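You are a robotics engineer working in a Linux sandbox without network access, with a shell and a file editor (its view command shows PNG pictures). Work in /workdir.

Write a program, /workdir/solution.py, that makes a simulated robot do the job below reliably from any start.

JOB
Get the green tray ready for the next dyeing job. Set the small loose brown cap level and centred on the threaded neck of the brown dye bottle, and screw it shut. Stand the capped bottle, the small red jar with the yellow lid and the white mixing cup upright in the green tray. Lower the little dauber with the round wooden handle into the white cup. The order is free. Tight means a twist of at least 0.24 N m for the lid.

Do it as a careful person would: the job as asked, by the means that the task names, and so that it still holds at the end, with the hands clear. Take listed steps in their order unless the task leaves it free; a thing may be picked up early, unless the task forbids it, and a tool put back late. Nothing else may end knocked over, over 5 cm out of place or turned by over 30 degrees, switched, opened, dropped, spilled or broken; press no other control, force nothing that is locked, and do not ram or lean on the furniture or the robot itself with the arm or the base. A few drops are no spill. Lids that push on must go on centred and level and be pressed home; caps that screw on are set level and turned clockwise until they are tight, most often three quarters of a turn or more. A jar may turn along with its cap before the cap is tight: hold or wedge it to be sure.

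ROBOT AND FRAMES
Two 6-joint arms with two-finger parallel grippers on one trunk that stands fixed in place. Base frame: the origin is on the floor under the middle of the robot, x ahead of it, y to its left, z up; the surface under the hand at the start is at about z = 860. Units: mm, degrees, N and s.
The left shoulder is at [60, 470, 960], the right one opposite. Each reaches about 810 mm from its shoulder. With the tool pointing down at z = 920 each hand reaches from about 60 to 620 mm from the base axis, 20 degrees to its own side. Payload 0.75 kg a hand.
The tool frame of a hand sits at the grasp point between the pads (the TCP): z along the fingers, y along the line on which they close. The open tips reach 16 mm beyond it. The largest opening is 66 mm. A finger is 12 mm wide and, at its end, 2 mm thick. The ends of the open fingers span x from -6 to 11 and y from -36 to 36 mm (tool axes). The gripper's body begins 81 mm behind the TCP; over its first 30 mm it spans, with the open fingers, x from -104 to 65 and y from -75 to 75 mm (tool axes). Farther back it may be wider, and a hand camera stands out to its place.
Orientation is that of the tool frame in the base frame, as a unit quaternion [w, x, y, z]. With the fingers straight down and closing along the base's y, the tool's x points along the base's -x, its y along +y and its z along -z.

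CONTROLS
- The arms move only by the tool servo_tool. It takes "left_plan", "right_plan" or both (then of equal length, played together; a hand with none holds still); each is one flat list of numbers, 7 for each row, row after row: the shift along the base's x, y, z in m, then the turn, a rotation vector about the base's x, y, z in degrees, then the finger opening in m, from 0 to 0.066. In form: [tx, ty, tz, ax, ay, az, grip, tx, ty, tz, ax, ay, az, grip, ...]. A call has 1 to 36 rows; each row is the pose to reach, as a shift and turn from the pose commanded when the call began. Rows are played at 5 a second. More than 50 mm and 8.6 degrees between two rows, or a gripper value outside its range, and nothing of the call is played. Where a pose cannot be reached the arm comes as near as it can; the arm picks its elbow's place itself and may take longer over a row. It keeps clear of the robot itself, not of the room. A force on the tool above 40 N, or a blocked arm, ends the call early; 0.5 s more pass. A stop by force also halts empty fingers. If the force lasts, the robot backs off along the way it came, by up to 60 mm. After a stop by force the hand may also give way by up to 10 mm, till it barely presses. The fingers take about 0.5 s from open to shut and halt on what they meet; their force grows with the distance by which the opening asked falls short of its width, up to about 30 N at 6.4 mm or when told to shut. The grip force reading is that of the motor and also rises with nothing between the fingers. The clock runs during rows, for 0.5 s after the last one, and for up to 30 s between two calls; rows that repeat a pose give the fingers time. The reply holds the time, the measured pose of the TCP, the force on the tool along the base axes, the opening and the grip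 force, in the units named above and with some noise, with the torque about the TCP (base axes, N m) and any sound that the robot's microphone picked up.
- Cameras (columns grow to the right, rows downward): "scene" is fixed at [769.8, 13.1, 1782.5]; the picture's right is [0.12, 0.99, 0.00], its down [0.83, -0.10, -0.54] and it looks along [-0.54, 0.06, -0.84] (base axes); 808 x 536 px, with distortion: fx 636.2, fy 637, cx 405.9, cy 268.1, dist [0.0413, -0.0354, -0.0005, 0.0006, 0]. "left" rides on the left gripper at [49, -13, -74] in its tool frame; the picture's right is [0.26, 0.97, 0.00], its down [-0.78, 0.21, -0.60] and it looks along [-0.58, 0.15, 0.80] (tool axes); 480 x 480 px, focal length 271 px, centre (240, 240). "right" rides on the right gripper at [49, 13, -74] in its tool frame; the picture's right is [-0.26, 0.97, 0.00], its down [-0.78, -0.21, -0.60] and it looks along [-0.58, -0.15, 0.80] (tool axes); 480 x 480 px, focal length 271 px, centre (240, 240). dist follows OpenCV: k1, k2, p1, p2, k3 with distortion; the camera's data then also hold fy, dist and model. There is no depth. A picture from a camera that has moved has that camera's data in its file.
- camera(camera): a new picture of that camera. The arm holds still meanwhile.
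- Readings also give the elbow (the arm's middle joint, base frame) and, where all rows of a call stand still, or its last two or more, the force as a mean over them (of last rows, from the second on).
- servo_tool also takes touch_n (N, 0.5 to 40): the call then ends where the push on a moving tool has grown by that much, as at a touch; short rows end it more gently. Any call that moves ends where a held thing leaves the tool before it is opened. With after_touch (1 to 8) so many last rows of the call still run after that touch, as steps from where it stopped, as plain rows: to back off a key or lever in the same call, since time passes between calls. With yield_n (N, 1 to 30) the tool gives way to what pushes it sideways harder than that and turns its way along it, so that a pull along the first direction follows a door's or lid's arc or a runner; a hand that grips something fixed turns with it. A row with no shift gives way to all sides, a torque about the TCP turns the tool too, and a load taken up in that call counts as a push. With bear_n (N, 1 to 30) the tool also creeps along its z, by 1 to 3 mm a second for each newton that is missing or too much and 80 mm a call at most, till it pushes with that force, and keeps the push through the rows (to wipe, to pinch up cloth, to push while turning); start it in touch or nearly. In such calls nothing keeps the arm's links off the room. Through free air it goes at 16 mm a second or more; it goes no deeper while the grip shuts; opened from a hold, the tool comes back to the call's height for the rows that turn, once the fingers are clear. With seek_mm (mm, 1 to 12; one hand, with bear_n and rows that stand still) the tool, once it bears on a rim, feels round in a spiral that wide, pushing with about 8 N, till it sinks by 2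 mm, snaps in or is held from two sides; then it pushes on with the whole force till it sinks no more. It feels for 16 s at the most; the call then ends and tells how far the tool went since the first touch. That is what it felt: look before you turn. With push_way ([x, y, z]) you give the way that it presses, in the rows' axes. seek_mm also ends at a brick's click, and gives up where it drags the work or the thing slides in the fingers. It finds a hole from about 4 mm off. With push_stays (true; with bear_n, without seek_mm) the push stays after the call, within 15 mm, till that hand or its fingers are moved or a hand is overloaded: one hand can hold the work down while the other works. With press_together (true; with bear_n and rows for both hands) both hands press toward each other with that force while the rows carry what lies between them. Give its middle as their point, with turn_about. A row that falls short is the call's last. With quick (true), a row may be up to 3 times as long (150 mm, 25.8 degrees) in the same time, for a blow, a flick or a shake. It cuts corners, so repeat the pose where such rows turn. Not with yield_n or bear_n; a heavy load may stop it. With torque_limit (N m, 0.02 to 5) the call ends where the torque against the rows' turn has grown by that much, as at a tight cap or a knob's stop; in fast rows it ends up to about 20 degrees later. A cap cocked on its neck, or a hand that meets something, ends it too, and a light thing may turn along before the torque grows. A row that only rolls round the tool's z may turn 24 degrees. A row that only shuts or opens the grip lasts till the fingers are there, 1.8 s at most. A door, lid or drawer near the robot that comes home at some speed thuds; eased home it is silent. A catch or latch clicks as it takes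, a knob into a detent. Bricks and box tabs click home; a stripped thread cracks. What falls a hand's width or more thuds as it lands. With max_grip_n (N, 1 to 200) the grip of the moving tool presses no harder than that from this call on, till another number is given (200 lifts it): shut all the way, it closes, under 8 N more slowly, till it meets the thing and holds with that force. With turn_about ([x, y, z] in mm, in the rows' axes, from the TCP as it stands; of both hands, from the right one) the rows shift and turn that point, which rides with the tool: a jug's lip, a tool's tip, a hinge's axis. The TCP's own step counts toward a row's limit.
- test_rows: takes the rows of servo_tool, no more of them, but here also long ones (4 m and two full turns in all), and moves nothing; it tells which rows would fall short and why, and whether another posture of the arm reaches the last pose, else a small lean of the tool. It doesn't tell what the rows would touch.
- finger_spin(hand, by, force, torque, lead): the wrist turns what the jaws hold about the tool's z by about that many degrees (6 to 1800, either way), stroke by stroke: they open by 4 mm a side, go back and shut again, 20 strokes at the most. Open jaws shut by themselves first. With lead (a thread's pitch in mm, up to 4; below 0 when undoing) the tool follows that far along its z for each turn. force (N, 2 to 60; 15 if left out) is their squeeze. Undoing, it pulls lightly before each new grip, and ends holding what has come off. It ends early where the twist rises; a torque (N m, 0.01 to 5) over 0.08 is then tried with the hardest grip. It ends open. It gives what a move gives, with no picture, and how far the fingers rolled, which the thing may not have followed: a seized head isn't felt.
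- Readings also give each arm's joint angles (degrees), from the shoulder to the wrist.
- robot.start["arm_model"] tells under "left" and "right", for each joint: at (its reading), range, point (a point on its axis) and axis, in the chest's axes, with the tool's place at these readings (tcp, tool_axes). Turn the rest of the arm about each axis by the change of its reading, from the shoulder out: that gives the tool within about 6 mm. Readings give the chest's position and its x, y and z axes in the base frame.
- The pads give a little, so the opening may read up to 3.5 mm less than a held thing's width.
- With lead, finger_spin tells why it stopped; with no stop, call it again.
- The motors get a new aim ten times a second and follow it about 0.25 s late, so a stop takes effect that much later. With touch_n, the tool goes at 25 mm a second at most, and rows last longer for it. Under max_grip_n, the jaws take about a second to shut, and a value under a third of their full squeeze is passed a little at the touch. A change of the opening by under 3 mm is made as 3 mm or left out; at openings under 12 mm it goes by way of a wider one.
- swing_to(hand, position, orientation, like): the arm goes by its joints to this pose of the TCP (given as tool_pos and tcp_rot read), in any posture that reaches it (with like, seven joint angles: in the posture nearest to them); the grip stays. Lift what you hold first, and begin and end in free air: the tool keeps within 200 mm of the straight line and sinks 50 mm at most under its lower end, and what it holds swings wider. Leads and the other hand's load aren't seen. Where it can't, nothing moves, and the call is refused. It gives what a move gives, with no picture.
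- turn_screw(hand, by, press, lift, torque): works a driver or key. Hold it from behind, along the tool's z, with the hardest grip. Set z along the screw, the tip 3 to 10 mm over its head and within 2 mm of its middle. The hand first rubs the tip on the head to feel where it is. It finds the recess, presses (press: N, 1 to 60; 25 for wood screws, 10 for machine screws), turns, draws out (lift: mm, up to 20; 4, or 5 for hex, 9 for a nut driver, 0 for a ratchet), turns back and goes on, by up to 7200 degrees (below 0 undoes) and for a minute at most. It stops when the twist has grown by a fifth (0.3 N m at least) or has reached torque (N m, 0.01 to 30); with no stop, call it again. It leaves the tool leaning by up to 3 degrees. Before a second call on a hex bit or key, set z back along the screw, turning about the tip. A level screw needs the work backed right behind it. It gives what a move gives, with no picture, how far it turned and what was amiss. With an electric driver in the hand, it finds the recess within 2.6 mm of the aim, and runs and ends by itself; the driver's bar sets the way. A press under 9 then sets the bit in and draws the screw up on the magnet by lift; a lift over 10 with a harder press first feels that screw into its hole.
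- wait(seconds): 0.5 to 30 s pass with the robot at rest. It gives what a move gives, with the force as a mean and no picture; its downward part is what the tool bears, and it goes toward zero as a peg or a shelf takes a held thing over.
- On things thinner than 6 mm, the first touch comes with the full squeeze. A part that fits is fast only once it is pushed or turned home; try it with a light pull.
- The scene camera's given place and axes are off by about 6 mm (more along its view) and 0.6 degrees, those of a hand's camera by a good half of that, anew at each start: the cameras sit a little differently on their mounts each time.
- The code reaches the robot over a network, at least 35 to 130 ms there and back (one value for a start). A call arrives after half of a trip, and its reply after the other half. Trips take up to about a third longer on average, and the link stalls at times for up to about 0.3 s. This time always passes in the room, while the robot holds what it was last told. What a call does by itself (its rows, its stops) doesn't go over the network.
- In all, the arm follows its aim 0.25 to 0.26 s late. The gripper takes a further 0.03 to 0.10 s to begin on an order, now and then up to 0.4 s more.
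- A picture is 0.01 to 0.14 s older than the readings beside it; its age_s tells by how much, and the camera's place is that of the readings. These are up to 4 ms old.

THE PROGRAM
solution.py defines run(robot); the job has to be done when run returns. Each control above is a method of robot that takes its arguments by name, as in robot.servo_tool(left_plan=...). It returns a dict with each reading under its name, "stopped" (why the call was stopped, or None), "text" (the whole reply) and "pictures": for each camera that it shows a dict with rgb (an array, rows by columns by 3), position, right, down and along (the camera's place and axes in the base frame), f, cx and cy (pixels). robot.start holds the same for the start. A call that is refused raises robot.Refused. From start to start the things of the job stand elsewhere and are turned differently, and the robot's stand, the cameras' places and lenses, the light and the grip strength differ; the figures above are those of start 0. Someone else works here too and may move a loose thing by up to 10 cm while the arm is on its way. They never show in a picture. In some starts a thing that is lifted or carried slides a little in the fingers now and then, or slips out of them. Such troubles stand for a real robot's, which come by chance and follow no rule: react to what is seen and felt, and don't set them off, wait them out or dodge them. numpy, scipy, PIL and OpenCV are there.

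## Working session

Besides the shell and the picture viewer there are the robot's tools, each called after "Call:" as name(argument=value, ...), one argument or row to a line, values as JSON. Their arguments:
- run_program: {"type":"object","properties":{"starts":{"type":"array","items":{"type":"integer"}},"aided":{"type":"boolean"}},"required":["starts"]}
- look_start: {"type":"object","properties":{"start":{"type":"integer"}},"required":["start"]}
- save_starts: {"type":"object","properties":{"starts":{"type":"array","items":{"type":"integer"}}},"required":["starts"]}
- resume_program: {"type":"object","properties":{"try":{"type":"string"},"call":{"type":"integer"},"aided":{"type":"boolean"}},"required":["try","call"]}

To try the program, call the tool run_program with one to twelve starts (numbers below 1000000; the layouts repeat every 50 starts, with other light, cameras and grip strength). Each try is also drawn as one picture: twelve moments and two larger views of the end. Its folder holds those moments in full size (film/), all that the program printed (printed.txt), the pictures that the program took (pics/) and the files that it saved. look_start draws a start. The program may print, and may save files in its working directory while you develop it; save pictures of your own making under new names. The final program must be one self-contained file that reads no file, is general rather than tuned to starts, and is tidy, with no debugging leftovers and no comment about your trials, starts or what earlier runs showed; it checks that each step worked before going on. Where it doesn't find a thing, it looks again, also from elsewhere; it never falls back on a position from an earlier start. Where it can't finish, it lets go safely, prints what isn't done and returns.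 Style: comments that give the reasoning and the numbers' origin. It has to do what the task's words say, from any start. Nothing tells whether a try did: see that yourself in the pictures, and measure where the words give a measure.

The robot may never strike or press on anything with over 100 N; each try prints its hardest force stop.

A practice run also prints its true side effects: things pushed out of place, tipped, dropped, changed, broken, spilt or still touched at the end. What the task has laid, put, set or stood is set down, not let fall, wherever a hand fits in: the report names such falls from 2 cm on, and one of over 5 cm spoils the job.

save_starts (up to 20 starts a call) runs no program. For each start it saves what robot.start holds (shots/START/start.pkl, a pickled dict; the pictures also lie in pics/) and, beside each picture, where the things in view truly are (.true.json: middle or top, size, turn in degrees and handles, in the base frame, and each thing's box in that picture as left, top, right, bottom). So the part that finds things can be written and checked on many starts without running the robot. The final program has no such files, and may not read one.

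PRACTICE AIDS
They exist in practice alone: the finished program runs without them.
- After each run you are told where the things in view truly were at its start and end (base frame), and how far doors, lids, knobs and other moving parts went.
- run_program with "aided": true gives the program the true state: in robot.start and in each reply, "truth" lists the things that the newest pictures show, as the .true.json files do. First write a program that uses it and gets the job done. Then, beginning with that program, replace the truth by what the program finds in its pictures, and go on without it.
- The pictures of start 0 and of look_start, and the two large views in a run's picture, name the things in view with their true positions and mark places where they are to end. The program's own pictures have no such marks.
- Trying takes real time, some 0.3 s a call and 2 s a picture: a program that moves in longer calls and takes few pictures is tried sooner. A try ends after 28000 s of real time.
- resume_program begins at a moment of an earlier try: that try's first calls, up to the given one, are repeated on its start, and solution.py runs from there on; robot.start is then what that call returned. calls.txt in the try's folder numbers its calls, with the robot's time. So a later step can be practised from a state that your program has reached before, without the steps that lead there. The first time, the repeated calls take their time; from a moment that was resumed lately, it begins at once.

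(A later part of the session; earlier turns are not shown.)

```bash
cd /workdir; cat dev/src/f_job.py
```

```text
from e_plan import *
from contextlib import suppress
# ------------------------------------------------------------------ the job

ABOVE_ALL = BENCH + 155     # an empty hand travels above the capped bottle (132 mm)


class Job:
    def __init__(self, robot):
        self.robot = robot
        self.arms = [Arm(robot, side) for side in ('left', 'right')]
        self.world = World(self.arms)
        self.planner = Planner(self.world)
        # Each camera's last sight of the bench's wood; a typical colour till then.
        self.wood = dict.fromkeys(('left', 'right', 'scene'), np.array([180, 145, 115]))
        self.alarms = []    # things that were missed, and where
        self.turned = 0.0   # how far the cap has been screwed on

    # Getting about.

    def above(self, arm, aim):
        for _ in range(2):
            lowest = carry(arm.pose_at(aim), hand(arm.opening))[:, 2].min()
            aim = arm.within_reach(moved(aim, UP * max(0, ABOVE_ALL - lowest)))
        return aim

    def travel(self, arm, aim):
        arm.move(self.above(arm, arm.aim), self.above(arm, aim), aim, step=30)

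    def park(self, *arms):
        """Takes hands back to their own side, out of the other's way and the scene camera's view."""
        for arm in arms:
            aim = aim_at([*arm.shoulder[:2] + [240, 0], BENCH + 260])
            if norm(arm.aim[:3] - aim[:3]) > 30:
                self.travel(arm, aim)

    def other(self, arm):
        return self.arms[arm is self.arms[0]]

    # Looking.

    def shoot(self, arm=None):
        """A picture by this arm's camera, or by the scene camera."""
        name = arm.side if arm else 'scene'
        view = View(self.robot.camera(camera=name)['pictures'][name], arm)
        view.place(np.r_[self.world.state[self.world.slots[name]], np.zeros(6)])
        view.mask_robot(self.arms)
        self.wood[name] = view.take_colours(self.world.front, self.wood[name])
        return view

    def viewpoint(self, arm, target, height, tilt, roll):
        """An aim that has the target in the part of the picture above the fingers, or None."""
        for tilt in range(tilt, 66, 5):
            aim = aim_at([*(target + arm.shoulder)[:2] / 2, BENCH + height], tilt, roll)
            for _ in range(8):
                camera = arm.pose_at(aim) @ arm.camera
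                ray = camera[:3, :3] @ [0, -0.35, 1]
                hit = camera[:3, 3] + ray * (BENCH - camera[2, 3]) / min(ray[2], -0.2)
                aim[:2] += 0.5 * (target - hit)[:2]
            if arm.reaches(aim) and aim[0] < 620:   # tall machines stand farther back
                return aim
        return None

    def tour(self, turn):
        """Pictures by all cameras, from other places at each turn.

        The postures are varied so that the joints' errors can be told apart.
        """
        world, views = self.world, [self.shoot()]
        world.find_tray(views)
        middle = world.place(world.tray) if world.tray.rests else np.array([430, -100, BENCH])
        middle = middle + min(turn, 1) * about_z(137.5 * turn) @ [40, 0, 0]
        for arm in self.arms:
            arm.opening = WIDE
            for back, out, height, tilt, roll in ((60, 250, 320, 0, 0), (60, 0, 320, 0, 0), (0, 0, 270, 0, 80),
                                                  (0, 0, 220, 20, 0), (0, 0, 270, 0, -80)):
                aim = self.viewpoint(arm, middle + [-back, out * np.sign(arm.shoulder[1]), 0], height, tilt, roll)
                if aim is not None:
                    arm.move(aim, step=30)
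                    views.append(self.shoot(arm))
            self.park(arm)
        return views

    def calibrate(self, views):
        """Fits the errors of arms and cameras to the tray and to each hand's own fingers."""
        world = self.world
        world.find_tray(views)
        # Before calibration the tray may appear 60 mm off in a hand's picture.
        sightings = [sighting for view in views if world.tray.rests
                     and (sighting := world.sight_tray(view, 60)).score > 0.15]
        if not set(self.arms) <= {sighting.view.arm for sighting in sightings}:
            raise Trouble('the tray is not seen by both hands')
        world.fit(sightings, (12, 6, 3), final=False)
        sightings = [Sighting(sighting.view, world.tray) for sighting in sightings]
        sightings += [Sighting(view, world.fingers[view.name]) for view in views if view.arm]
        world.fit(sightings, (10, 6, 3, 2), final=False)
        for view in views:
            view.mask_robot(self.arms)
        for arm in self.arms:
            if max(world.sight_tray(view, 1).score for view in views if view.arm is arm) < 0.6:
                raise Trouble(f"the {arm.side} hand's pictures do not fit the tray")
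        return sightings

    def survey(self, turn):
        """Finds everything afresh."""
        world = self.world
        self.park(*self.arms)
        world.forget()
        views = self.tour(turn)
        sightings = self.calibrate(views)
        for thing in world.loose:
            world.find(views, thing)
        sightings += [sighting for view, thing in product(views, world.resting())
                      if (sighting := world.sight(view, thing)).score > SURE]
        world.fit(sightings)
        world.map_clutter(views)
        for thing in world.loose:
            if not thing.rests:
                raise Trouble(f'the {thing.name} is not found')

    def expect(self, thing, score):
        """Raises the alarm if a thing scores too little where it should be.

        If a survey has since found it at that very place, the picture was to
        blame, and the bar is lowered.
        """
        place = self.world.foot(thing)
        false = sum(other is thing and norm(place - there) < 10 for other, there in self.alarms)
        if score < 0.22 - 0.12 * false:
            self.alarms.append((thing, place))
            raise Trouble(f'the {thing.name} is not seen where it should be')

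    def look(self, arm, thing, measure=True):
        """Makes sure that a thing stands where it is thought to, and measures its place anew."""
        view = self.look_at_load(arm) if arm.hold else self.shoot(arm)
        sighting = self.world.sight(view, thing, half=7 if measure else 4)
        self.expect(thing, sighting.score)
        if measure and sighting.score > 0.15:
            self.shift(thing, self.world.foot(thing))
            self.world.fit([sighting])
        return view

    def look_at_load(self, arm):
        self.feel_load(arm)
        view = self.shoot(arm)
        self.world.find_load(view, arm.hold)
        return view

    def feel_load(self, arm):
        if not arm.holds():
            raise Trouble(f'the fingers are {arm.width:.0f} mm apart: they do not hold the {arm.hold.thing.name}')

    def check(self, view):
        """Makes sure, by a hand's picture and the scene camera, that nothing has been moved."""
        world, views = self.world, [view, self.shoot()]
        held = [arm.hold.thing for arm in self.arms if arm.hold]
        for thing in [thing for thing in world.resting() if thing not in held]:
            sightings = [world.sight(view, thing) for view in views]
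            if any(sighting.share > 0.9 for sighting in sightings):
                self.expect(thing, max(sighting.score for sighting in sightings))
        here = max((world.sight_tray(view, 6) for view in views), key=lambda sighting: sighting.share)
        if here.share > 0.5:
            # Slid along itself the tray still fits in part, but clearly better elsewhere.
            self.expect(world.tray, here.score * (here.score > 0.8 * world.sight_tray(here.view, 60).score))

    def shift(self, thing, foot):
        """Notes a thing's new place, and that of what rides in or on it."""
        change = foot - self.world.foot(thing)
        for each in self.planner.with_partner(thing):
            self.world.put(each, moved(self.world.place(each), change))

    # Taking and setting down.

    def take(self, hold, roll):
        """Closes in on a thing in two steps, looking at each, since it may be moved meanwhile."""
        arm, thing, world = hold.arm, hold.thing, self.world
        arm.opening = hold.grasp.opening
        self.travel(arm, hold.approach(world.place(thing), roll)[0])
        self.check(self.look(arm, thing))
        arm.settle(hold.approach(world.place(thing), roll)[1], aside=2.5, height=4)
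        self.look(arm, thing, measure=False)
        arm.settle(hold.aim(world.place(thing), roll))
        arm.grip(0)
        arm.hold = hold
        self.feel_load(arm)

    def back_off(self, arm):
        arm.move(*[arm.short_of(arm.aim, share) for share in (0.5, 1)], step=15)

    def let_go(self, arm):
        hold, arm.hold = arm.hold, None
        arm.grip(hold.grasp.opening)
        self.back_off(arm)

    def lift(self, hold):
        """Notes that the thing, with what rides on it, has left its place; returns the riders' offsets."""
        world = self.world
        load = {each: world.foot(each) - world.foot(hold.thing) for each in self.planner.with_partner(hold.thing)}
        hold.trail = [hold.arm.aim]
        for each in load:
            each.rests = False
        world.pick_up(hold)
        return load

    def carry_to(self, hold, foot, roll):
        """One leg of a carry. If the thing has slid down, the hand first rises to make up for it."""
        arm, aim = hold.arm, hold.arm.within_reach(hold.aim(foot, roll))
        if arm.aim[2] < aim[2] - 6:
            arm.move(arm.within_reach(at_level(arm.aim, aim[2])), step=12)
        arm.move(aim, step=20)
        hold.trail.append(aim)

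    def set_down(self, hold, place, roll):
        """Lowers the load by feel and returns where its foot is."""
        arm, aim = hold.arm, hold.aim(place, roll)
        if arm.aim[2] > aim[2] + 24:
            arm.settle(arm.within_reach(at_level(aim, arm.aim[2])), aside=2.5, height=5)
            arm.move(moved(aim, 12 * UP), step=12)
        arm.lower(moved(aim, -12 * UP))
        return np.r_[carry(arm.pose, hold.foot)[:2], place[2]]

    def bring(self, move):
        hold, arm = move.hold, move.hold.arm
        self.park(self.other(arm))
        self.take(hold, move.rolls[0])
        load = self.lift(hold)
        # In short legs: each makes up for the arm's changing sag and for any slide in the fingers.
        aims = move.path[:1] + between(move.path, 70)
        for foot, roll in [(carry(arm.pose_at(aim), hold.foot), aim[4]) for aim in aims]:
            self.carry_to(hold, foot, roll)
            view = self.look_at_load(arm)
        self.check(view)
        foot = self.set_down(hold, move.place, move.rolls[1])
        for each, offset in load.items():
            self.world.put(each, foot + offset)
        self.let_go(arm)
        self.look(arm, hold.thing)

    def turn_over(self, move):
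        """Takes a fallen thing, turns it in the air and sets it down by feel."""
        hold, arm = move.hold, move.hold.arm
        self.park(self.other(arm))
        self.take(hold, move.rolls[0])
        self.lift(hold)
        for aim in move.path:
            arm.move(aim, step=15)
            hold.trail.append(aim)
        self.feel_load(arm)
        arm.lower(moved(hold.aim(move.place, move.rolls[1]), -12 * UP))
        self.let_go(arm)

    def recover(self):
        """After trouble: takes any load back the way it came, sets it down, and frees both hands."""
        # The upper hand leaves first: the lower one could not rise past it.
        for arm in sorted(self.arms, key=lambda arm: -arm.aim[2]):
            hold = arm.hold
            if hold and arm.holds() and not hold.thing.rests:
                arm.move(*[arm.within_reach(at_level(aim, max(aim[2], arm.aim[2]))) for aim in hold.trail[::-1]],
                         step=15)
                arm.lower(moved(hold.trail[0], -12 * UP))
            if hold:
                self.let_go(arm)
            elif arm.aim[2] < ABOVE_ALL - 30:
                self.back_off(arm)
            self.park(arm)

    # The cap.

    def seat(self, plan):
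        """Sets the cap on the neck and lets go, so that it drops level before it is turned."""
        world, hold, arm = self.world, plan.turner, plan.turner.arm
        self.park(self.other(arm))
        self.take(hold, plan.roll)
        start = world.place(world.cap)
        self.lift(hold)
        self.carry_to(hold, start + UP * (NECK_TOP + 35), plan.roll)
        self.carry_to(hold, world.place(world.bottle) + UP * (NECK_TOP + 50), 0)
        view = self.look(arm, world.bottle)
        mouth = self.find_neck(view, world.place(world.bottle))
        # The cap has about 1 mm of play. Later tries feel round the measured place by as much.
        for turn in range(10):
            arm.move(hold.aim(mouth + UP * 7, 0), step=12)
            mouth = self.find_neck(self.look_at_load(arm), world.place(world.neck))
            aim = hold.aim(mouth + (turn > 1) * about_z(137.5 * turn) @ [0.2 * turn, 0, 0], 0)
            arm.settle(moved(aim, 3 * UP), aside=0.6, height=1.5)
            arm.lower(moved(aim, -14 * UP), step=3)
            if arm.aim[2] < aim[2] - 6:     # it meets the thread 9 mm down
                self.turned = 0.0
                world.put(world.cap, np.r_[carry(arm.pose, hold.foot)[:2], world.seat(world.cap)[2]])
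                self.let_go(arm)
                self.look(arm, world.cap)
                return
        raise Trouble('the cap does not go onto the neck')

    def find_neck(self, view, foot):
        """Measures the neck's collar in a picture that shows the cap too, so most errors cancel."""
        world = self.world
        world.assume(world.neck, np.r_[world.on_floor(foot), 0, 0, 0], [3, 3, 1.5, 0, 0, 0])
        world.fit([Sighting(view, world.neck)], (4, 3, 2, 1.5))
        return world.place(world.neck) + UP * NECK_TOP

    def screw(self, plan):
        """One hand holds the bottle from the side while the other turns the cap from above."""
        world, turner, steadier = self.world, plan.turner.arm, plan.steadier.arm
        # At this roll the turning hand's camera, its lowest part, is farthest from the other hand.
        place = world.place(world.bottle)
        middle = wrapped(turner.heading(place) - steadier.heading(place) + 180)
        self.park(turner)
        self.take(plan.steadier, 0)
        self.shift(world.bottle, place)     # the level view judges the distance poorly
        self.take(plan.turner, middle - 90)
        self.tighten(turner)
        self.let_go(turner)
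        self.look(turner, world.cap)
        world.put(world.bottle, world.on_floor(world.place(world.cap)))
        self.park(turner)
        self.let_go(steadier)

    def tighten(self, arm):
        """Half turns, till the twist has grown by 0.35 N m: that leaves a margin over the 0.24 asked."""
        for _ in range(5):
            stroke = arm.twist(180, PITCH, torque_limit=0.35)
            self.turned += stroke
            if arm.stopped:
                self.world.tight = 'torque' in arm.stopped and self.turned > 180
                if self.world.tight:
                    return
                raise Trouble('the cap jams')
            arm.grip(40)
            arm.twist(-stroke)
            arm.grip(0)
            self.feel_load(arm)
        raise Trouble('the cap does not get tight')

    # The whole of it.

    def work(self):
        for _ in range(16):
            if not self.world.undone():
                return
            step = self.planner.next_step()
            if isinstance(step, Move) and step.hold.thing in self.world.fallen():
                self.turn_over(step)
                return      # only a survey can tell how it has come to rest
            if isinstance(step, Move):
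                self.bring(step)
            elif self.world.seated(self.world.cap):
                self.screw(step)
            else:
                self.seat(step)

    def give_up(self):
        try:
            self.recover()
        except Trouble as trouble:
            print(f'Letting go where the hands are: {trouble}.')
            for arm in self.arms:
                with suppress(Trouble):
                    self.release(arm)
        print('Not done:', ', '.join(thing.name for thing in self.world.undone()) or 'the last check')

    def release(self, arm):
        """The last resort: lowers any load straight down till it stands, and opens."""
        if arm.hold:
            arm.lower(arm.hold.aim(self.world.on_floor(carry(arm.pose, arm.hold.foot)), arm.aim[4]))
            self.let_go(arm)


def run(robot):
    """Surveys and works in turns. The job is done only when a fresh survey shows it so."""
    job = Job(robot)
    for turn in range(14):
        try:
            job.recover()
            job.survey(turn)
            if not job.world.undone():
                print('Done: bottle shut tight; bottle, jar and cup in the tray; dauber in the cup.')
                return
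            job.work()
        except (Trouble, ValueError, cv2.error) as trouble:     # the last two: pictures that make no sense
            print(f'Looking again: {trouble}.')
    job.give_up()
```

```bash
cd /workdir; cat dev/src/e_plan.py; cat dev/src/b_shape.py
```

```text
from d_world import *
from itertools import chain, islice
# ----------------------------------------------------------------- planning

# How each thing is taken: the TCP's height over its foot, its distance from the
# axis and how far it stops short of it, the opening to come with, the width read
# in the grip, and the angles between tool and axis that will do. The cup is wider
# than the hand opens, so its wall is pinched. The cap is taken high, so that the
# finger tips end above its rim.
Grasp = namedtuple('Grasp', 'height aside short opening width tilts')
GRASPS = {
    'cap': Grasp(19, 0, 0, 46, 28.5, range(0, 31, 6)),
    'dauber': Grasp(63, 0, 0, 32, 20, range(0, 37, 6)),
    'cup': Grasp(62, 33, 0, 22, 3.5, range(0, 49, 6)),
    'jar': Grasp(33, 0, 0, WIDE, 49.5, range(0, 61, 6)),
    'bottle': Grasp(70, 0, 0, WIDE, 48, range(0, 61, 6)),
}
# A fallen thing is taken across its axis; the cup also by its narrow end, to turn it round.
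FALLEN_GRASPS = {
    'cap': [Grasp(11, 0, 11, 38, 28.5, range(45, 136, 15))],
    'dauber': [Grasp(48, 0, 8, 30, 20, range(60, 133, 6))],
    'cup': [GRASPS['cup']._replace(tilts=(42, 48)), Grasp(14, 0, 0, WIDE, 56, range(72, 121, 12))],
    'jar': [GRASPS['jar']._replace(tilts=range(48, 133, 6))],
    'bottle': [GRASPS['bottle']._replace(tilts=range(48, 133, 6))],
}
STEADY_TILT = 78    # the hand that steadies the bottle lies this flat, under the other one

EASY = 15           # a move that costs more is cramped, stretched or steep

# Taking a thing to a place: the rolls at both ends and the aims in between.
Move = namedtuple('Move', 'cost hold place rolls path')
Capping = namedtuple('Capping', 'turner roll steadier')


class Hold:
    """One way for one arm to hold a thing."""

    def __init__(self, arm, thing, tilt, side=1, grasp=None):
        self.arm, self.thing, self.tilt = arm, thing, tilt
        self.grasp = grasp = grasp or GRASPS[thing.name]
        upright = about_y(tilt - 180)
        self.mount = frame(upright @ [0, side * grasp.aside, -grasp.height] + grasp.short * UP, upright)
        self.foot = self.mount[:3, 3]   # in the tool's frame; measured anew while it is carried
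        self.score = np.inf             # how well its edges fitted then
        self.trail = []                 # the aims by which it came

    def corners(self):
        """The thing's corners in the tool's frame."""
        return self.thing.corners @ self.mount[:3, :3].T + self.foot

    def rolls(self, place):
        """A tilted hand can't roll: its fingers would close askew. Round a lying thing it can, a little."""
        if lies(place):
            return range(-24, 25, 12)
        return range(-90, 91, 15) if self.tilt == 0 else [0]

    def aim(self, place, roll):
        """The aim that has the thing at this place."""
        if lies(place):
            spin = about_z(roll + angle(-place[3], place[4]) + 180 * (self.tilt < 0))   # at roll 0 it is on top
            return self.arm.aim_of(nudge(place) @ frame(np.zeros(3), spin) @ inv(self.mount))
        aim = aim_at(place, self.tilt, roll)
        for _ in range(3):  # the heading moves with the aim
            aim[:3] += place - carry(self.arm.pose_at(aim), self.foot)
        return aim

    def approach(self, place, roll):
        """Three aims: where the camera sees the thing best, the tips just short of it, the grasp."""
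        aim = self.aim(place, roll)
        return [self.arm.short_of(aim, share) for share in (1, 0.5)] + [aim]


def crowding(gap):
    """The cost of passing this close to something: the hand is placed to about 3 mm."""
    return np.inf if gap < 3 else max(0, (20 - gap) / 6) ** 2


def strain(arm, aim):
    """The cost of a posture: a stretched arm has more friction, a straight wrist is singular."""
    joints, _, far = arm.solve(aim)
    return max(0, (far - 510) / 20) ** 2 if arm.reaches(aim) and abs(joints[4]) > arm.STRAIGHT else np.inf


class Planner:
    def __init__(self, world):
        self.world = world

    def with_partner(self, thing):
        """The thing and what goes in or on it, or what it goes in or on."""
        world = self.world
        return [thing] + [other for other in world.loose if world.host(other) is thing and world.seated(other)]

    def stance(self, hold, place, skip):
        """The cost of the hand's best roll at a place, and that roll."""
        arm, points, options = hold.arm, hand(hold.grasp.opening), []
        for roll in sorted(hold.rolls(place), key=abs):
            aim = hold.aim(place, roll)
            cost = strain(arm, aim) + abs(roll) / 60
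            if carry(arm.pose_at(aim), points)[:, 2].min() < BENCH:
                cost = np.inf
            if cost < min(options, default=[np.inf])[0]:
                gap = min(self.world.clearance(carry(arm.pose_at(aim), points), skip)
                          for aim in hold.approach(place, roll))
                # A lying thing often rests against something; a finger that wedges in rolls it aside.
                cost += crowding(gap + 6 * lies(place))
            options.append((cost, roll))
        return min(options)

    def path(self, hold, start, end, skip):
        """The lowest way to carry the thing clear of everything, straight or by one bend.

        An upright thing stays so only while the wrist keeps bent to one side.
        A fallen one first loses its roll and sway, and is then tilted up.
        """
        def feasible(aim):
            joints = arm.solve(aim)[0]
            return arm.reaches(aim) and (abs(joints[3]) < 75 if turning else joints[4] > arm.STRAIGHT)

        def clear(aim):
            placed = carry(arm.pose_at(aim), points)
            return feasible(aim) and placed[:, 2].min() > BENCH + 10 and self.world.clearance(placed, skip) > 16
        arm, turning = hold.arm, start[3] != end[3]
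        points = np.vstack([hand(hold.grasp.width), hold.corners()[::3]])
        across = np.cross(UP, (end - start)[:3]) / max(norm((end - start)[:2]), 1)
        for lift in (12, 27, 42, 48, 60, 78, 90, 99, 114, 132, 156):
            ends = [at_level(aim, max(start[2], end[2]) + lift) for aim in (start, end)]
            if not all(map(feasible, [start, end, *ends])):
                return None
            middle = (ends[0] + ends[1]) / 2
            if turning and end[3] == hold.tilt:
                middle = aim_at(middle[:3], min(middle[3], 20))
            for bend in (0, 50, -50, 100, -100, 150, -150):
                path = [ends[0], moved(middle, bend * across), ends[1]]
                if path[1][0] > self.world.front + 45 and all(map(clear, path[:1] + between(path, 15))):
                    return path
        return None

    def grips(self, thing, place):
        """All ways to take a thing at a place: the cost, the hold and the roll."""
        grasps = FALLEN_GRASPS[thing.name] if lies(place) else [GRASPS[thing.name]]
        # With a negative tilt the hand is the other way round: its camera is at the thing's top end.
        holds = [Hold(arm, thing, tilt * way, side, grasp)
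                 for arm, grasp, way in product(self.world.arms, grasps, (1, -1) if lies(place) else [1])
                 for tilt, side in product(grasp.tilts, (1, -1) if grasp.aside else [1])]
        stances = [self.stance(hold, place, self.with_partner(thing)) for hold in holds]
        return [(cost, hold, roll) for hold, (cost, roll) in zip(holds, stances) if cost < np.inf]

    def move(self, thing, place, start=None, grips=None):
        """The best way for one hand to take a thing to a place, or None."""
        world, skip, options = self.world, self.with_partner(thing), []
        start = world.place(thing) if start is None else start
        entered = [world.host(thing)] if world.seated(thing, place) else []
        for taking, hold, roll in self.grips(thing, start) if grips is None else grips:
            leaving, last = self.stance(hold, place, skip + entered)
            # Best is a tool that points down: along an upright thing, across a lying one.
            slant = abs(abs(hold.tilt) - norm(place[3:])) / 12
            options.append(Move(taking + leaving + slant, hold, place, (roll, last), None))
        for option in sorted(options, key=lambda option: option.cost):
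            if option.cost < np.inf:
                ends = list(map(option.hold.aim, (start, place), option.rolls))
                if path := self.path(option.hold, *ends, skip):
                    return option._replace(cost=option.cost + (path[0] - ends[0])[2] / 20, path=path)
        return None

    def spots(self, thing):
        """Bare places between the arms with room around them for a hand."""
        places = at_height(grid(np.arange(self.world.front + 65, 560, 20), np.arange(-300, 301, 20)), BENCH)
        ring = lathe((thing.bulk[0][0], 0))[::4]
        return [place for place in places if not self.world.over_tray(place)
                and self.world.clearance(ring + place, self.with_partner(thing)) > 35]

    def routes(self, thing, places):
        """First moves towards these places, best first; by way of a spot that both hands reach if need be."""
        start = self.world.place(thing)
        grips = self.grips(thing, start)
        moves = sorted((move.cost + 2 * rank, rank, move) for rank, place in enumerate(places)
                       if (move := self.move(thing, place, grips=grips)))
        if moves or not places:
            return [move for *_, move in moves]

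        def detour(spot):
            return max(norm((spot - arm.shoulder)[:2]) for arm in self.world.arms) + norm(spot - start) / 4
        for spot in sorted(self.spots(thing), key=detour)[:40]:
            if (move := self.move(thing, spot, grips=grips)) and any(
                    (onward := self.move(thing, place, spot)) and onward.cost < EASY for place in places):
                return [move]
        return []

    def berths(self, thing):
        """Free places in the tray, best first: cup to the right, jar in the middle, bottle to the left."""
        places = [self.world.berths()[k] for k in {'cup': (0, 1, 2), 'jar': (1, 2, 0), 'bottle': (2, 1, 0)}[thing.name]]
        return [place for place in places
                if self.world.clearance(thing.corners + place, self.with_partner(thing)) > 6]

    def standing_up(self, thing, start, spots):
        """Moves that stand a lying thing on one of the spots."""
        grips = [grip for grip in self.grips(thing, start) if abs(grip[1].tilt) < 75]
        return filter(None, (self.move(thing, spot, start, grips) for spot in spots))

    def raising(self, thing):
        """A move that stands a fallen thing up, or lays it where that is easy; else None."""
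        world, start = self.world, self.world.place(thing)
        spots = sorted(self.spots(thing), key=lambda spot: norm(spot - start[:3]))[::3]
        if moves := list(islice(self.standing_up(thing, start, spots), 8)):
            return min(moves, key=lambda move: move.cost)
        grips = self.grips(thing, start)
        for spot, yaw in product(spots if grips else [], range(0, 360, 45)):
            place = thing.laid(spot, LEANS[thing.name][0], yaw)
            corners = carry(nudge(place), thing.corners)
            # It is laid well back from the edge, since it may roll.
            if (corners[:, 0].min() > world.front + 70 and world.clearance(corners, self.with_partner(thing)) > 30
                    and (move := self.move(thing, place, grips=grips))
                    and any(onward.cost < EASY for onward in self.standing_up(thing, place, spots[:15]))):
                return move
        return None

    def making_room(self, fallen):
        """A move that takes a neighbour away from a fallen thing, or None."""
        def distance(point):
            return norm((point - middle)[:2])
        world, middle = self.world, self.world.corners(fallen).mean(0)
        for thing in sorted(world.resting(), key=lambda thing: distance(world.foot(thing))):
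            place = world.place(thing)
            if distance(world.foot(thing)) < 150 and not lies(place) and not world.seated(thing):
                grips = self.grips(thing, place)
                for spot in sorted(self.spots(thing), key=lambda spot: norm(spot - place)):
                    if distance(spot) > 190 and (move := self.move(thing, spot, grips=grips)):
                        return move
        return None

    def capping_at(self, turner, station):
        """With the bottle at this station: the cost, and how the two hands would take cap and bottle."""
        world, bottle, cap = self.world, self.world.bottle, self.world.cap
        steadier = Hold(next(arm for arm in world.arms if arm is not turner), bottle, STEADY_TILT)
        cost = self.stance(steadier, station, [bottle, cap])[0]
        was, world.state[bottle.slot[:3]] = world.place(bottle), station
        taking, roll = self.stance(Hold(turner, cap, 0), world.place(cap), [cap])
        world.state[bottle.slot[:3]] = was
        return cost, taking, Capping(Hold(turner, cap, 0), roll, steadier)

    def capping(self):
        """How to cap the bottle, or else the next move that makes it possible, or None.

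        The turning hand points straight down; beyond 470 mm from its shoulder
        it places too coarsely for the neck.
        """
        world, bottle, cap = self.world, self.world.bottle, self.world.cap
        here, options = world.place(bottle), []
        for turner, station in product(world.arms, [here] + self.spots(bottle)):
            far = norm((station - turner.shoulder)[:2])
            if not 280 < far < (480 if station is here else 465):
                continue
            cost, taking, plan = self.capping_at(turner, station)
            # Moving either thing first costs as much as a cramped hand.
            cost += min(taking, 14) + max(0, far - 420) / 30 + (station is not here) * (8 + norm(station - here) / 50)
            options.append((cost, len(options), station, taking, plan))
        for cost, _, station, taking, plan in sorted(options)[:60]:
            if cost == np.inf:
                break
            if station is not here:
                move = next(iter(self.routes(bottle, [station])), None)
            elif taking < 14 or world.seated(cap):
                return plan
            else:
                move = self.handover(plan.turner)
            if move:
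                return move
        return None

    def handover(self, hold):
        """A move that brings the cap to where the turning hand can take it."""
        start = self.world.place(hold.thing)
        for spot in sorted(self.spots(hold.thing), key=lambda spot: norm(spot - start)):
            if self.stance(hold, spot, [hold.thing])[0] < 4 and (move := self.move(hold.thing, spot)):
                return move
        return None

    def options(self):
        """The steps that lead on from here, the easy ones first."""
        world, undone, hard = self.world, self.world.undone(), []
        for thing in undone:
            if {thing, world.host(thing)} & set(world.fallen()):
                steps = []
            elif thing is world.cap:
                steps = filter(None, [self.capping()])
            elif thing is world.dauber:
                steps = [] if world.cup in undone else self.routes(thing, [world.seat(thing)])
            else:
                steps = [] if thing is world.bottle and world.cap in undone else self.routes(thing, self.berths(thing))
            for step in steps:
                if isinstance(step, Move) and step.cost > EASY:
                    hard.append(step)
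                else:
                    yield step
        yield from sorted(hard, key=lambda step: step.cost)

    def imagine(self, step):
        world = self.world
        if isinstance(step, Move):
            change = step.place - world.place(step.hold.thing)
            for each in self.with_partner(step.hold.thing):
                world.state[each.slot[:3]] += change
        else:
            world.state[world.cap.slot[:3]], world.tight = world.seat(world.cap), True

    def search(self, budget, depth=12):
        """Steps that finish the job, found depth first within the budget, or None.

        Without looking ahead, one thing would be put where it bars the hand's way for the next.
        """
        world, state, tight = self.world, self.world.state.copy(), self.world.tight
        if not world.undone():
            return []
        for step, _ in zip(self.options(), budget) if depth else []:
            self.imagine(step)
            rest = self.search(budget, depth - 1)
            world.state, world.tight = state.copy(), tight
            if rest is not None:
                return [step] + rest
        return None

    def next_step(self):
        """First whatever has fallen; then the first step of a whole plan, or any step that gets something done."""
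        if fallen := self.world.fallen():
            steps = filter(None, chain(map(self.raising, fallen), map(self.making_room, fallen), self.options()))
        else:
            steps = self.search(iter(range(60))) or self.options()
        for step in steps:
            return step
        raise Trouble('no hand has room to go on')
from a_arm import *
# ------------------------------------------------------- shapes and colours

def lathe(*rings):
    """Points on rings of (radius, height) around the z axis."""
    turn = np.linspace(0, 2 * np.pi, 40, endpoint=False)
    return np.vstack([np.c_[r * np.cos(turn), r * np.sin(turn), np.full(40, z)] for r, z in rings])


def rounded_box(*rings):
    """Points on rectangles of (half width, half length, height) with 6 mm corners."""
    corner = lathe((6, 0))
    return np.vstack([corner + np.sign(corner + 1e-9) * [a - 6, b - 6, 0] + z * UP for a, b, z in rings])


def block(low, high):
    """Points through a box, at most 25 mm apart."""
    ticks = [np.linspace(a, b, int((b - a) // 25) + 2) for a, b in zip(low, high)]
    return np.stack(np.meshgrid(*ticks), -1).reshape(-1, 3)


def fingers(opening, corners):
    """Both fingers in the tool frame, from one's corners (y counted from its pad)."""
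    return [(corners + [0, opening / 2, 0]) * [1, side, 1] for side in (-1, 1)]


# All sizes are measured in the cameras' pictures. A finger is a wedge: its last
# 36 mm serve to calibrate the camera, and its whole bulk hides part of the room.
FINGER_END = np.array([[-1.3, 0, 16], [8.8, 0, 16], [8.8, 1.7, 16], [-1.3, 1.7, 16],
                       [-13.7, 3.4, -20], [14, 2, -20], [15.9, 18, -20], [-13.7, 18, -20]])
FINGER_BULK = np.array([[-3, -1, 17], [10, -1, 17], [10, 3, 17], [-3, 3, 17],
                        [-30, 5, -62], [22, 3, -62], [26, 40, -62], [-30, 40, -62.0]])

# For keeping clear: points along a finger, and the body (task sheet), camera and wrist.
FINGER = np.vstack([np.linspace(FINGER_END[:4], FINGER_END[4:], 4),
                    np.linspace(FINGER_END[4:], FINGER_BULK[4:], 4)]).reshape(-1, 3)
BODY = np.vstack([block((-104, -75, -111), (65, 75, -81)), block((35, -35, -81), (70, 35, -62)),
                  block((-45, -45, -230), (45, 45, -135))])


def hand(opening):
    return np.vstack([BODY, *fingers(opening, FINGER)])


# A thing is a stack of convex parts, each with the colours it may show. Parts
# without colours are mere lines, on a rim or on clear glass: they hide nothing.
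COLLAR = [(lathe((14.9, 111.2), (14.9, 112)), ()), (lathe((12.4, 112.8)), ())]
SHAPES = {
    'tray': [(rounded_box((61.2, 126.5, 0), (64.8, 129.2, 25)), ('green',))],
    'cup': [(lathe((27.8, 0), (36, 75)), ('white',)), (lathe((33.5, 75.1)), ())],
    'jar': [(lathe((23.8, 0), (25.8, 4), (25.8, 43), (24.2, 49.3)), ('red', 'paper')),
            (lathe((25.2, 49.3), (25.2, 56.3), (21.6, 60)), ('yellow',))],
    'bottle': [(lathe((24.3, 2), (24.3, 18.4)), ('dye',)),
               (lathe((26.3, 18.4), (26.3, 71.6)), ('paper', 'dye')),
               (lathe((26.3, 71.6), (26.3, 85.2)), ('brown', 'dye', 'glass')),
               *COLLAR],
    'dauber': [(lathe((18.3, 0), (18.3, 16.3)), ('felt',)),
               (lathe((10.8, 16.3), (10.8, 66.3), (7.2, 70)), ('beech',))],
    'cap': [(lathe((14.9, 0), (14.9, 15.5)), ('brown',)), (lathe((14.7, 15.6)), ('plum', 'brown'))],
    'neck': COLLAR,
}

# How far from upright a thing's axis is when it has fallen over; cup and dauber taper.
LEANS = {'cup': [84], 'jar': [90], 'bottle': [90], 'dauber': [98], 'cap': [90]}

# Of the dauber in the cup only the top of the handle shows.
KNOB = [(lathe((10.8, 52), (10.8, 66.3), (7.2, 70)), ('beech',))]
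CUP_FLOOR = 7.0     # thickness of the cup's floor
TRAY_FLOOR = 3.0
TRAY_INSIDE = np.array([57.0, 122.0])   # half width and half length
NECK_TOP = 128.0
PITCH = 4.0         # of the thread, mm a turn
CAP_SHUT = 116.0    # height of the cap's rim on the shut bottle

# Colours are taken relative to the bench's wood, which cancels exposure and
# cast: log brightness, log red/green, log green/blue. Each material lies near a
# line from its lit to its shaded colour; the last entry is the scatter about it.
COLOURS = {
    'bench': ((0.25, -0.02, -0.04), (-0.6, 0.06, 0.1), (0.15, 0.035, 0.045)),
    'white': ((0.6, -0.22, -0.22), (-0.4, -0.12, -0.1), (0.15, 0.05, 0.05)),
    'paper': ((0.45, -0.15, -0.14), (-0.4, -0.07, -0.05), (0.15, 0.04, 0.045)),
    'red': ((-0.1, 0.4, 0.0), (-1.7, 1.3, 0.6), (0.3, 0.18, 0.25)),
    'yellow': ((0.5, -0.12, -0.08), (-0.8, 0.17, 1.35), (0.13, 0.06, 0.12)),
    'felt': ((-0.4, -0.02, -0.1), (-1.4, 0.17, 0.08), (0.15, 0.06, 0.07)),
    'beech': ((0.3, 0.03, 0.02), (-1.2, 0.27, 0.95), (0.15, 0.045, 0.1)),
    'brown': ((-0.8, 0.26, 0.25), (-1.8, 0.48, 0.9), (0.2, 0.07, 0.16)),
    'plum': ((0.2, -0.03, -0.19), (-0.9, 0.4, 0.13), (0.15, 0.05, 0.06)),
    'dye': ((-0.6, 0.04, 0.12), (-1.5, 0.08, 0.35), (0.2, 0.06, 0.1)),
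    'glass': ((-0.3, -0.03, -0.02), (-1.0, 0.02, 0.1), (0.15, 0.05, 0.07)),
}
```

```bash
cd /workdir; cat dev/src/d_world.py
```

```text
from c_see import *
from collections import namedtuple
from itertools import product
# ------------------------------------------------------ the model of the room

# A thing seen in a view: shift from where it was expected, score, share of it in the clear.
Sighting = namedtuple('Sighting', 'view thing shift score share', defaults=(np.zeros(6), 1.0, 1.0))
# A thing scores 0.35 to 0.65 where it is, a look-alike up to about 0.3, bare bench or tray under 0.15.
SURE, PLAIN = 0.3, 0.45


def lies(place):
    """A place is the middle of a thing's foot, followed by a rotation vector if it has fallen over."""
    return bool(norm(place[3:5]) > 45)


def in_full(place):
    return np.r_[place, 0, 0, 0][:6]


class Thing:
    def __init__(self, name, slot):
        self.name, self.slot, self.parts = name, slot, SHAPES.get(name)
        self.rests = False     # its place on the bench is known
        self.mount = None       # in a hand: the frame on the tool that its place counts from
        if self.parts:
            self.corners = np.vstack([corners for corners, _ in self.parts])
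            self.bulk = [(norm(corners[:, :2], axis=1).max(), corners[:, 2].max()) for corners, _ in self.parts]

    def laid(self, point, lean, yaw):
        """Its place when it rests with its middle over a point of the floor, its top leaning towards yaw."""
        if not lean:
            return np.r_[point, 0, 0, yaw]
        turn = about_z(yaw) @ [0, lean, 0]
        corners = carry(nudge(np.r_[0, 0, 0, turn]), self.corners)
        low, high = corners.min(0), corners.max(0)
        return np.r_[point - [*(low + high)[:2] / 2, low[2]], turn]


class World:
    """What is known of the robot's errors and the things' places, with its uncertainty."""

    # One standard deviation of each error. Camera mounts: task sheet. Joints, the
    # arm's foot, and what differs from shot to shot: measured with the hand cameras.
    HAND = [3.5] * 3 + [0.4] * 3 + [1.0, 0.6, 0.6, 3.0, 1.5, 4.0] + [3.0] * 3 + [0.3] * 3
    SCENE = [7, 7, 12] + [0.7] * 3 + [0.01] * 12
    SHOT = np.array([0.6] * 3 + [0.08] * 3)
    CORNER, CELL, CELLS = np.array([100, -700]), 5, (140, 280)  # the map of the bench, in mm

    def __init__(self, arms):
        self.arms = arms
        self.slots = {name: np.arange(18) + 18 * k for k, name in enumerate(('left', 'right', 'scene'))}
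        names = [*SHAPES, 'left fingers', 'right fingers']
        things = [Thing(name, np.arange(6) + 54 + 6 * k) for k, name in enumerate(names)]
        self.tray, self.cup, self.jar, self.bottle, self.dauber, self.cap, self.neck = things[:-2]
        self.loose = things[1:-3]
        self.fingers = dict(zip(('left', 'right'), things[-2:]))
        for thing in self.fingers.values():
            thing.mount = np.eye(4)
        self.tight = False               # the cap has been screwed tight
        self.forget()

    def forget(self):
        """Drops all that pictures have told, so that no mistake is handed on."""
        things = [self.tray, *self.loose, self.neck, *self.fingers.values()]
        spread = np.r_[self.HAND, self.HAND, self.SCENE, np.full(6 * len(things), 0.25)]
        self.state, self.covariance = np.zeros(len(spread)), np.diag(spread ** 2)
        self.prior = self.state.copy()   # the state before the pictures now being fitted
        self.room = None                 # for each cell of the map, the distance to clutter
        self.front = 290.0               # x of the bench's front edge: at most this, till it is seen
        for thing in things:
            thing.rests = False

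    # Where things are.

    def place(self, thing):
        values = self.state[thing.slot]
        return values if lies(values) else values[:3]

    def foot(self, thing):
        return self.state[thing.slot[:3]]

    def corners(self, thing, view=None):
        return carry(self.pose(thing, view), thing.corners)

    def pose(self, thing, view=None, values=None):
        pose = nudge(self.state[thing.slot] if values is None else values)
        return pose if thing.mount is None else view.tool @ thing.mount @ pose

    def assume(self, thing, values, spread):
        """Forgets where a thing was and takes these values, give or take spread."""
        self.state[thing.slot] = self.prior[thing.slot] = values
        self.covariance[thing.slot] = self.covariance[:, thing.slot] = 0
        self.covariance[thing.slot, thing.slot] = np.maximum(spread, 0.01) ** 2

    def put(self, thing, place, spread=5.0):
        """Notes where a thing rests. Height and lean are certain unless it has fallen or rides on the thread."""
        rise, lean = 3 * (lies(place) or place[2] > BENCH + 100), 5 * lies(place)
        self.assume(thing, in_full(place), [spread, spread, rise, lean, lean, spread / 2 * (thing is self.tray)])
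        thing.rests, thing.mount = True, None

    def resting(self):
        return [thing for thing in self.loose if thing.rests]

    def over_tray(self, places, margin=0.0):
        local = carry(inv(self.pose(self.tray)), places)[..., :2]
        return np.all(abs(local) < TRAY_INSIDE + margin, -1)

    def on_floor(self, place):
        """The point of the bench or of the tray's floor under a place."""
        return np.r_[place[:2], BENCH + TRAY_FLOOR * self.over_tray(np.r_[place[:2], BENCH])]

    def host(self, thing):
        """What the dauber goes into, or the cap onto."""
        return {self.dauber: self.cup, self.cap: self.bottle}.get(thing)

    def seat(self, thing):
        host = self.host(thing)
        return np.r_[carry(self.pose(host), UP * (CAP_SHUT if thing is self.cap else CUP_FLOOR)), self.place(host)[3:]]

    def seated(self, thing, place=None):
        host = self.host(thing)
        if host is None or not host.rests or place is None and not thing.rests:
            return False
        return norm((self.place(thing) if place is None else place)[:3] - self.seat(thing)[:3]) < 30

    def fallen(self):
        return [thing for thing in self.resting() if lies(self.place(thing)) and not self.seated(thing)]

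    def berths(self):
        """Three places along the tray, from right to left; they leave room for the fingers."""
        pose = self.pose(self.tray)
        return [carry(pose, np.array([0, np.sign(pose[1, 1]) * along, TRAY_FLOOR])) for along in (-76, 2, 80)]

    def undone(self):
        """The things that are not yet as the job wants them, in the order that leaves the hands most room.

        While one is still outside, the others count only in a berth: elsewhere they would bar its way.
        """
        vessels = [self.jar, self.cup, self.bottle]
        done = [thing for thing in vessels
                if thing.rests and not lies(self.place(thing)) and self.over_tray(self.foot(thing), -18)]
        if done != vessels:
            done = [thing for thing in done if norm(self.berths() - self.foot(thing), axis=1).min() < 20]
        done += filter(self.seated, [self.dauber, self.cap] if self.tight else [self.dauber])
        return [thing for thing in (self.jar, self.cup, self.dauber, self.cap, self.bottle) if thing not in done]

    def parts(self, thing, place):
        return KNOB if thing is self.dauber and self.seated(thing, place) else thing.parts

    # What is in the way.

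    def map_clutter(self, views):
        """Whatever most views show as neither wood, tray nor a thing of the job is clutter."""
        cells = at_height(self.CORNER + self.CELL * grid(*map(np.arange, self.CELLS)), BENCH).reshape(*self.CELLS, 3)
        seen = wood = 0
        for view in views:
            for thing in self.resting():
                view.blank(self.corners(thing))
            pixels = view.pixels(cells)
            clear = sample(view.clear, pixels) * (view.depth(cells) > 30)
            seen, wood = seen + clear, wood + clear * (sample(view.likeness('bench'), pixels) > 0.15)
        free = cv2.medianBlur(np.uint8((wood >= 0.55 * seen - 0.1) | self.over_tray(cells, 16)), 3)
        # The bench begins with the first row that is all wood; short of it there is nothing to hit.
        first = np.argmax(wood.sum(1) > 0.85 * seen.sum(1))
        free[:first + 2] = 1
        self.front = cells[first, 0, 0]
        self.room = self.CELL * cv2.distanceTransform(free, cv2.DIST_L2, 5)

    def clearance(self, points, skip=()):
        """How far these points stay from clutter, the tray's walls and the resting things.

        Clutter within reach is flat tins, taken as 30 mm high.
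        """
        height = points[:, 2] - BENCH
        room = sample(self.room, (points[:, 1::-1] - self.CORNER[::-1]) / self.CELL)
        local = abs(carry(inv(self.pose(self.tray)), points)[:, :2]) - TRAY_INSIDE - 4
        gaps = [np.maximum(room, height - 30), np.maximum(abs(local.max(1)) - 4, height - 25)]
        for thing in self.resting():
            if thing not in skip:
                off = carry(inv(self.pose(thing)), points)
                aside, along = norm(off[:, :2], axis=1), off[:, 2]
                gaps += [np.maximum(aside - radius, abs(along - top / 2) - top / 2) for radius, top in thing.bulk]
        return np.min(gaps)

    # Finding things in pictures.

    def screens(self, view, thing, place):
        """Outlines of the other things that stand between the camera and this place."""
        hulls = []
        for other in self.resting():
            there = self.foot(other)
            if other is thing or view.depth(there) < 30 or thing.mount is not None:
                continue
            nearer = norm((there - view.camera[:3, 3])[:2]) < norm((place - view.camera[:3, 3])[:2])
            if thing is self.tray or nearer and norm((there - place)[:2]) > 25:
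                hulls.append(view.hull(self.corners(other)))
        return hulls

    def sight(self, view, thing, values=None, half=7.0):
        """Looks for a thing within half mm of where it is expected."""
        values = self.state[thing.slot] if values is None else values
        pose, place, parts = nudge(values), values[:3], self.parts(thing, values[:3])
        unseen = Sighting(view, thing, score=0.0, share=0.0)
        way = view.camera[:3, 3] - place
        if view.depth(carry(pose, thing.corners)).min() < 15 or parts is KNOB and way[2] - 70 < 0.8 * norm(way[:2]):
            return unseen   # behind the camera, or behind the cup's rim
        points, normals, _ = view.outline(parts, pose)
        shown = view.outside(points, self.screens(view, thing, place))
        shown &= sample(view.clear, view.pixels(points)) > 0.9
        if shown.mean() < 0.4:
            return unseen
        pixel = norm(way) / view.focal[0]   # in mm
        shifts = at_height(square(half, max(0.8 * pixel, half / 12)), 0)
        edges = np.maximum(0, view.edge_score(points[shown], normals[shown], shifts, np.clip(0.7 / pixel, 1, 2)))
        colours = np.maximum(0, view.colour_score(parts, pose, shifts)[0])
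        if view.camera[2, 3] < BENCH + 110:
            # From low down the room is the backdrop, not the bench: colours tell nothing.
            colours[:] = 0.3
        best = np.argmax(edges * colours ** 0.3)    # edges tell the place more sharply
        return Sighting(view, thing, np.r_[shifts[best], 0, 0, 0], np.sqrt(edges * colours)[best], shown.mean())

    def find_load(self, view, hold):
        """Measures how a thing sits in the fingers; it may have slid down or swung about the pads.

        Colours are no help this close, in the hand's shadow: edges alone decide.
        """
        thing, options = hold.thing, []
        last, pads = self.state[thing.slot], -hold.mount[:3, 3] @ hold.mount[:3, :3]
        shifts = at_height(square(6, 0.75), 0)[:, [0, 2, 1]]
        moves = shifts @ (view.tool @ hold.mount)[:3, :3].T
        for drop, swing in [(0, 0), *product((0, 12, 24), range(-18, 19, 3))]:
            values = np.r_[pads + about_y(swing) @ (last[:3] - pads - drop * UP), last[3:] + [0, swing, 0]]
            points, normals, _ = view.outline(thing.parts, self.pose(thing, view, values))
            shown = sample(view.clear, view.pixels(points)) > 0.9
            scores = view.edge_score(points[shown], normals[shown], moves, 2) * min(1, shown.sum() / 60)
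            # A large change has to be borne out better than a small one.
            scores -= 0.002 * (norm(values[:3] + shifts - last[:3], axis=1) + abs(swing))
            options.append((scores.max(), values + np.r_[shifts[scores.argmax()], 0, 0, 0]))
            if len(options) == 1 and scores[len(shifts) // 2] > 0.8 * hold.score:
                break
        hold.score, values = max(options, key=lambda option: option[0])
        give = hold.grasp.aside / 10    # a pinched wall can also tip sideways
        self.assume(thing, values, [2, 0.3 + give, 2, 0.5 + give, 2, 0])
        self.fit([Sighting(view, thing)], (5, 3, 2), final=False)
        # The same sight over and over must not wear into the calibration.
        self.prior[thing.slot] = self.state[thing.slot]
        self.state = self.prior.copy()
        hold.foot = carry(hold.mount, self.foot(thing))
        view.blank(self.corners(thing, view))

    def pick_up(self, hold):
        """From now on the thing's place counts from the hand. The cup hangs by its taper, 5 degrees askew."""
        thing = hold.thing
        pads = -hold.mount[:3, 3] @ hold.mount[:3, :3]
        lean = np.array([0, 0, 0, 5 * pads[1] / max(hold.grasp.aside, 1), 0, 0])
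        self.assume(thing, lean + np.r_[pads - carry(nudge(lean), pads), 0, 0, 0], np.ones(6))
        thing.rests, thing.mount = False, hold.mount

    def sight_tray(self, view, half, values=None):
        """Looks for the tray's outline: green just inside it and none just outside."""
        points, normals, _ = view.outline(self.tray.parts, self.pose(self.tray, values=values))
        shown = view.outside(points, self.screens(view, self.tray, self.foot(self.tray)))
        shifts = at_height(square(half, half / 12), 0)
        pixels = view.pixels(points + shifts[:, None])
        within, beyond = (sample(view.tint('green'), pixels + k * normals) for k in (-4, 4))
        clear = shown * sample(view.clear, pixels)
        # Where part of the outline is hidden many shifts fit; the smallest is taken.
        scores = np.mean(clear * (within - beyond), 1) - 0.02 * norm(shifts, axis=1) / half
        best = np.argmax(scores)
        return Sighting(view, self.tray, np.r_[shifts[best], 0, 0, 0], scores[best], clear[best].mean())

    def candidates(self, views, thing, lean, yaws):
        """The few points of the bench where a thing's colours fit best, each with its yaw."""
        step = 14 if thing is self.tray else 6
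        tile = at_height(square(7 * step, step), 0)
        points, scores = [np.zeros((1, 3))], [[-1.0]]
        for centre in grid(np.arange(160, 720, 15 * step), np.arange(-540, 600, 15 * step)):
            near = [view for view in views if view.depth(np.r_[centre, BENCH + 130]) > 20
                    and np.all(abs(view.pixels(np.r_[centre, BENCH + 30]) - view.centre) < view.centre + 150)]
            for yaw in yaws if near else []:
                pose = nudge(thing.laid(np.r_[centre, BENCH], lean, yaw))
                score, share = np.transpose([view.colour_score(thing.parts, pose, tile) for view in near], (1, 0, 2))
                points.append(tile + [*centre, yaw])
                scores.append(np.sum(score * share ** 2, 0) / (np.sum(share ** 2, 0) + 0.5))
        points, scores, found = np.vstack(points), np.concatenate(scores), []
        for _ in range(5):
            *point, yaw = points[np.argmax(scores)]
            scores[norm(points[:, :2] - point, axis=1) < 25] = -1
            found.append((np.r_[point, BENCH], yaw))
        return found

    def find_tray(self, views):
        self.choose(self.tray, [self.rate(views, self.tray, self.tray.laid(point, 0, yaw))
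                                for point, yaw in self.candidates(views, self.tray, 0, range(-90, 90, 10))], 20)

    def find(self, views, thing):
        """Searches the whole bench and the thing's seat; edges decide among the candidates.

        Unless it is plainly seen upright, it is also sought lying in any direction.
        """
        places = [self.on_floor(point) for point, _ in self.candidates(views, thing, 0, [0])
                  if all(norm((point - self.foot(other))[:2]) > 30 for other in self.resting())]
        if self.host(thing) and self.host(thing).rests:
            # The dauber may stand anywhere on the cup's floor.
            places += [moved(self.seat(thing), [*aside, 0]) for aside in square(12 * (thing is self.dauber), 12)]
        options = [self.rate(views, thing, in_full(place)) for place in places]
        if all(score < PLAIN for score, _ in options):
            options += [self.rate(views, thing, thing.laid(self.on_floor(point), lean, yaw + more))
                        for lean in LEANS[thing.name]
                        for point, yaw in self.candidates(views, thing, lean, range(0, 360, 30))
                        for more in (-20, -10, 0, 10, 20)]
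        self.choose(thing, options, 10)

    def choose(self, thing, options, spread):
        score, values = max(options, key=lambda option: option[0])
        thing.rests = False
        if score > SURE:
            self.put(thing, values, spread)

    def rate(self, views, thing, values):
        """How well all views bear out a thing near this pose, and the pose that they show."""
        sightings = [self.sight_tray(view, 36, values) if thing is self.tray else self.sight(view, thing, values, 10)
                     for view in views]
        scores, shares = np.transpose([(sighting.score, sighting.share) for sighting in sightings])
        shift = np.average([sighting.shift for sighting in sightings], 0, scores.clip(0) * shares + 1e-9)
        return scores @ shares / max(shares.sum(), 0.7), values + shift

    def match(self, view, thing, values, reach):
        """Pairs outline points, in the thing's own frame, with edges in the picture."""
        pose = self.pose(thing, view, values)
        if thing.parts:
            points, normals, _ = view.outline(self.parts(thing, pose[:3, 3]), pose)
            wanted, mask = view.outside(points, self.screens(view, thing, pose[:3, 3])), view.clear
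        else:
            points, normals = map(np.vstack, zip(*[view.hull(carry(pose, corners))
                                                   for corners in fingers(view.width, FINGER_END)]))
            wanted, mask = carry(inv(pose), points)[:, 2] > -19, view.inner
        found, good = view.edges(view.pixels(points), normals, reach, thing is self.tray)
        good &= wanted & (sample(mask, found) > 0.9)
        return carry(inv(pose), points[good]), normals[good], found[good]

    def fit(self, sightings, reaches=(3, 2, 1.5), final=True):
        """Fits all errors and places to the edges of the things sighted (Gauss-Newton).

        Edges are sought within each reach (pixels) in turn. Unless final, the
        same pictures may be fitted again with more sightings.
        """
        views = list(dict.fromkeys(sighting.view for sighting in sightings))
        size = len(self.state)
        slots = {view: np.r_[self.slots[view.name], size + 6 * k + np.arange(6)] for k, view in enumerate(views)}
        start = np.r_[self.prior, np.zeros(6 * len(views))]
        state = np.concatenate([self.state] + [view.shot for view in views])
        known = np.diag(np.r_[np.zeros(size), np.tile(self.SHOT ** -2, len(views))])
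        known[:size, :size] = inv(self.covariance)
        for turn, reach in enumerate(reaches):
            matches = []
            for view, thing, shift, *_ in sightings:
                view.place(state[slots[view]])
                matches.append((view, thing, *self.match(view, thing, state[thing.slot] + shift * (turn == 0), reach)))
            for step in range(3):
                normal, pull = known.copy(), known @ (start - state)
                for view, thing, points, normals, found in matches:
                    def miss(values):
                        view.place(values[:24])
                        pixels = view.pixels(carry(self.pose(thing, view, values[24:]), points))
                        return np.sum((pixels - found) * normals, 1)
                    used = np.r_[slots[view], thing.slot]
                    now = miss(state[used])
                    slopes = np.array([miss(state[used] + change) - now for change in 0.01 * np.eye(30)]) / 0.01
                    # Stray edges lose their weight, except while the shifts are still being taken up.
                    stray = 0.3 * reach * (10 if turn == step == 0 else 1)
                    weight = 1 / (1 + (now / stray) ** 2) / (0.75 * reach) ** 2
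                    normal[np.ix_(used, used)] += slopes * weight @ slopes.T
                    pull[used] -= slopes * weight @ now
                state += np.linalg.solve(normal, pull)
        self.state = state[:size]
        if final:
            self.prior, self.covariance = self.state.copy(), inv(normal)[:size, :size]
            for arm in self.arms:
                arm.errors = self.state[self.slots[arm.side][6:]]
        for view in views:
            view.place(state[slots[view]])
```

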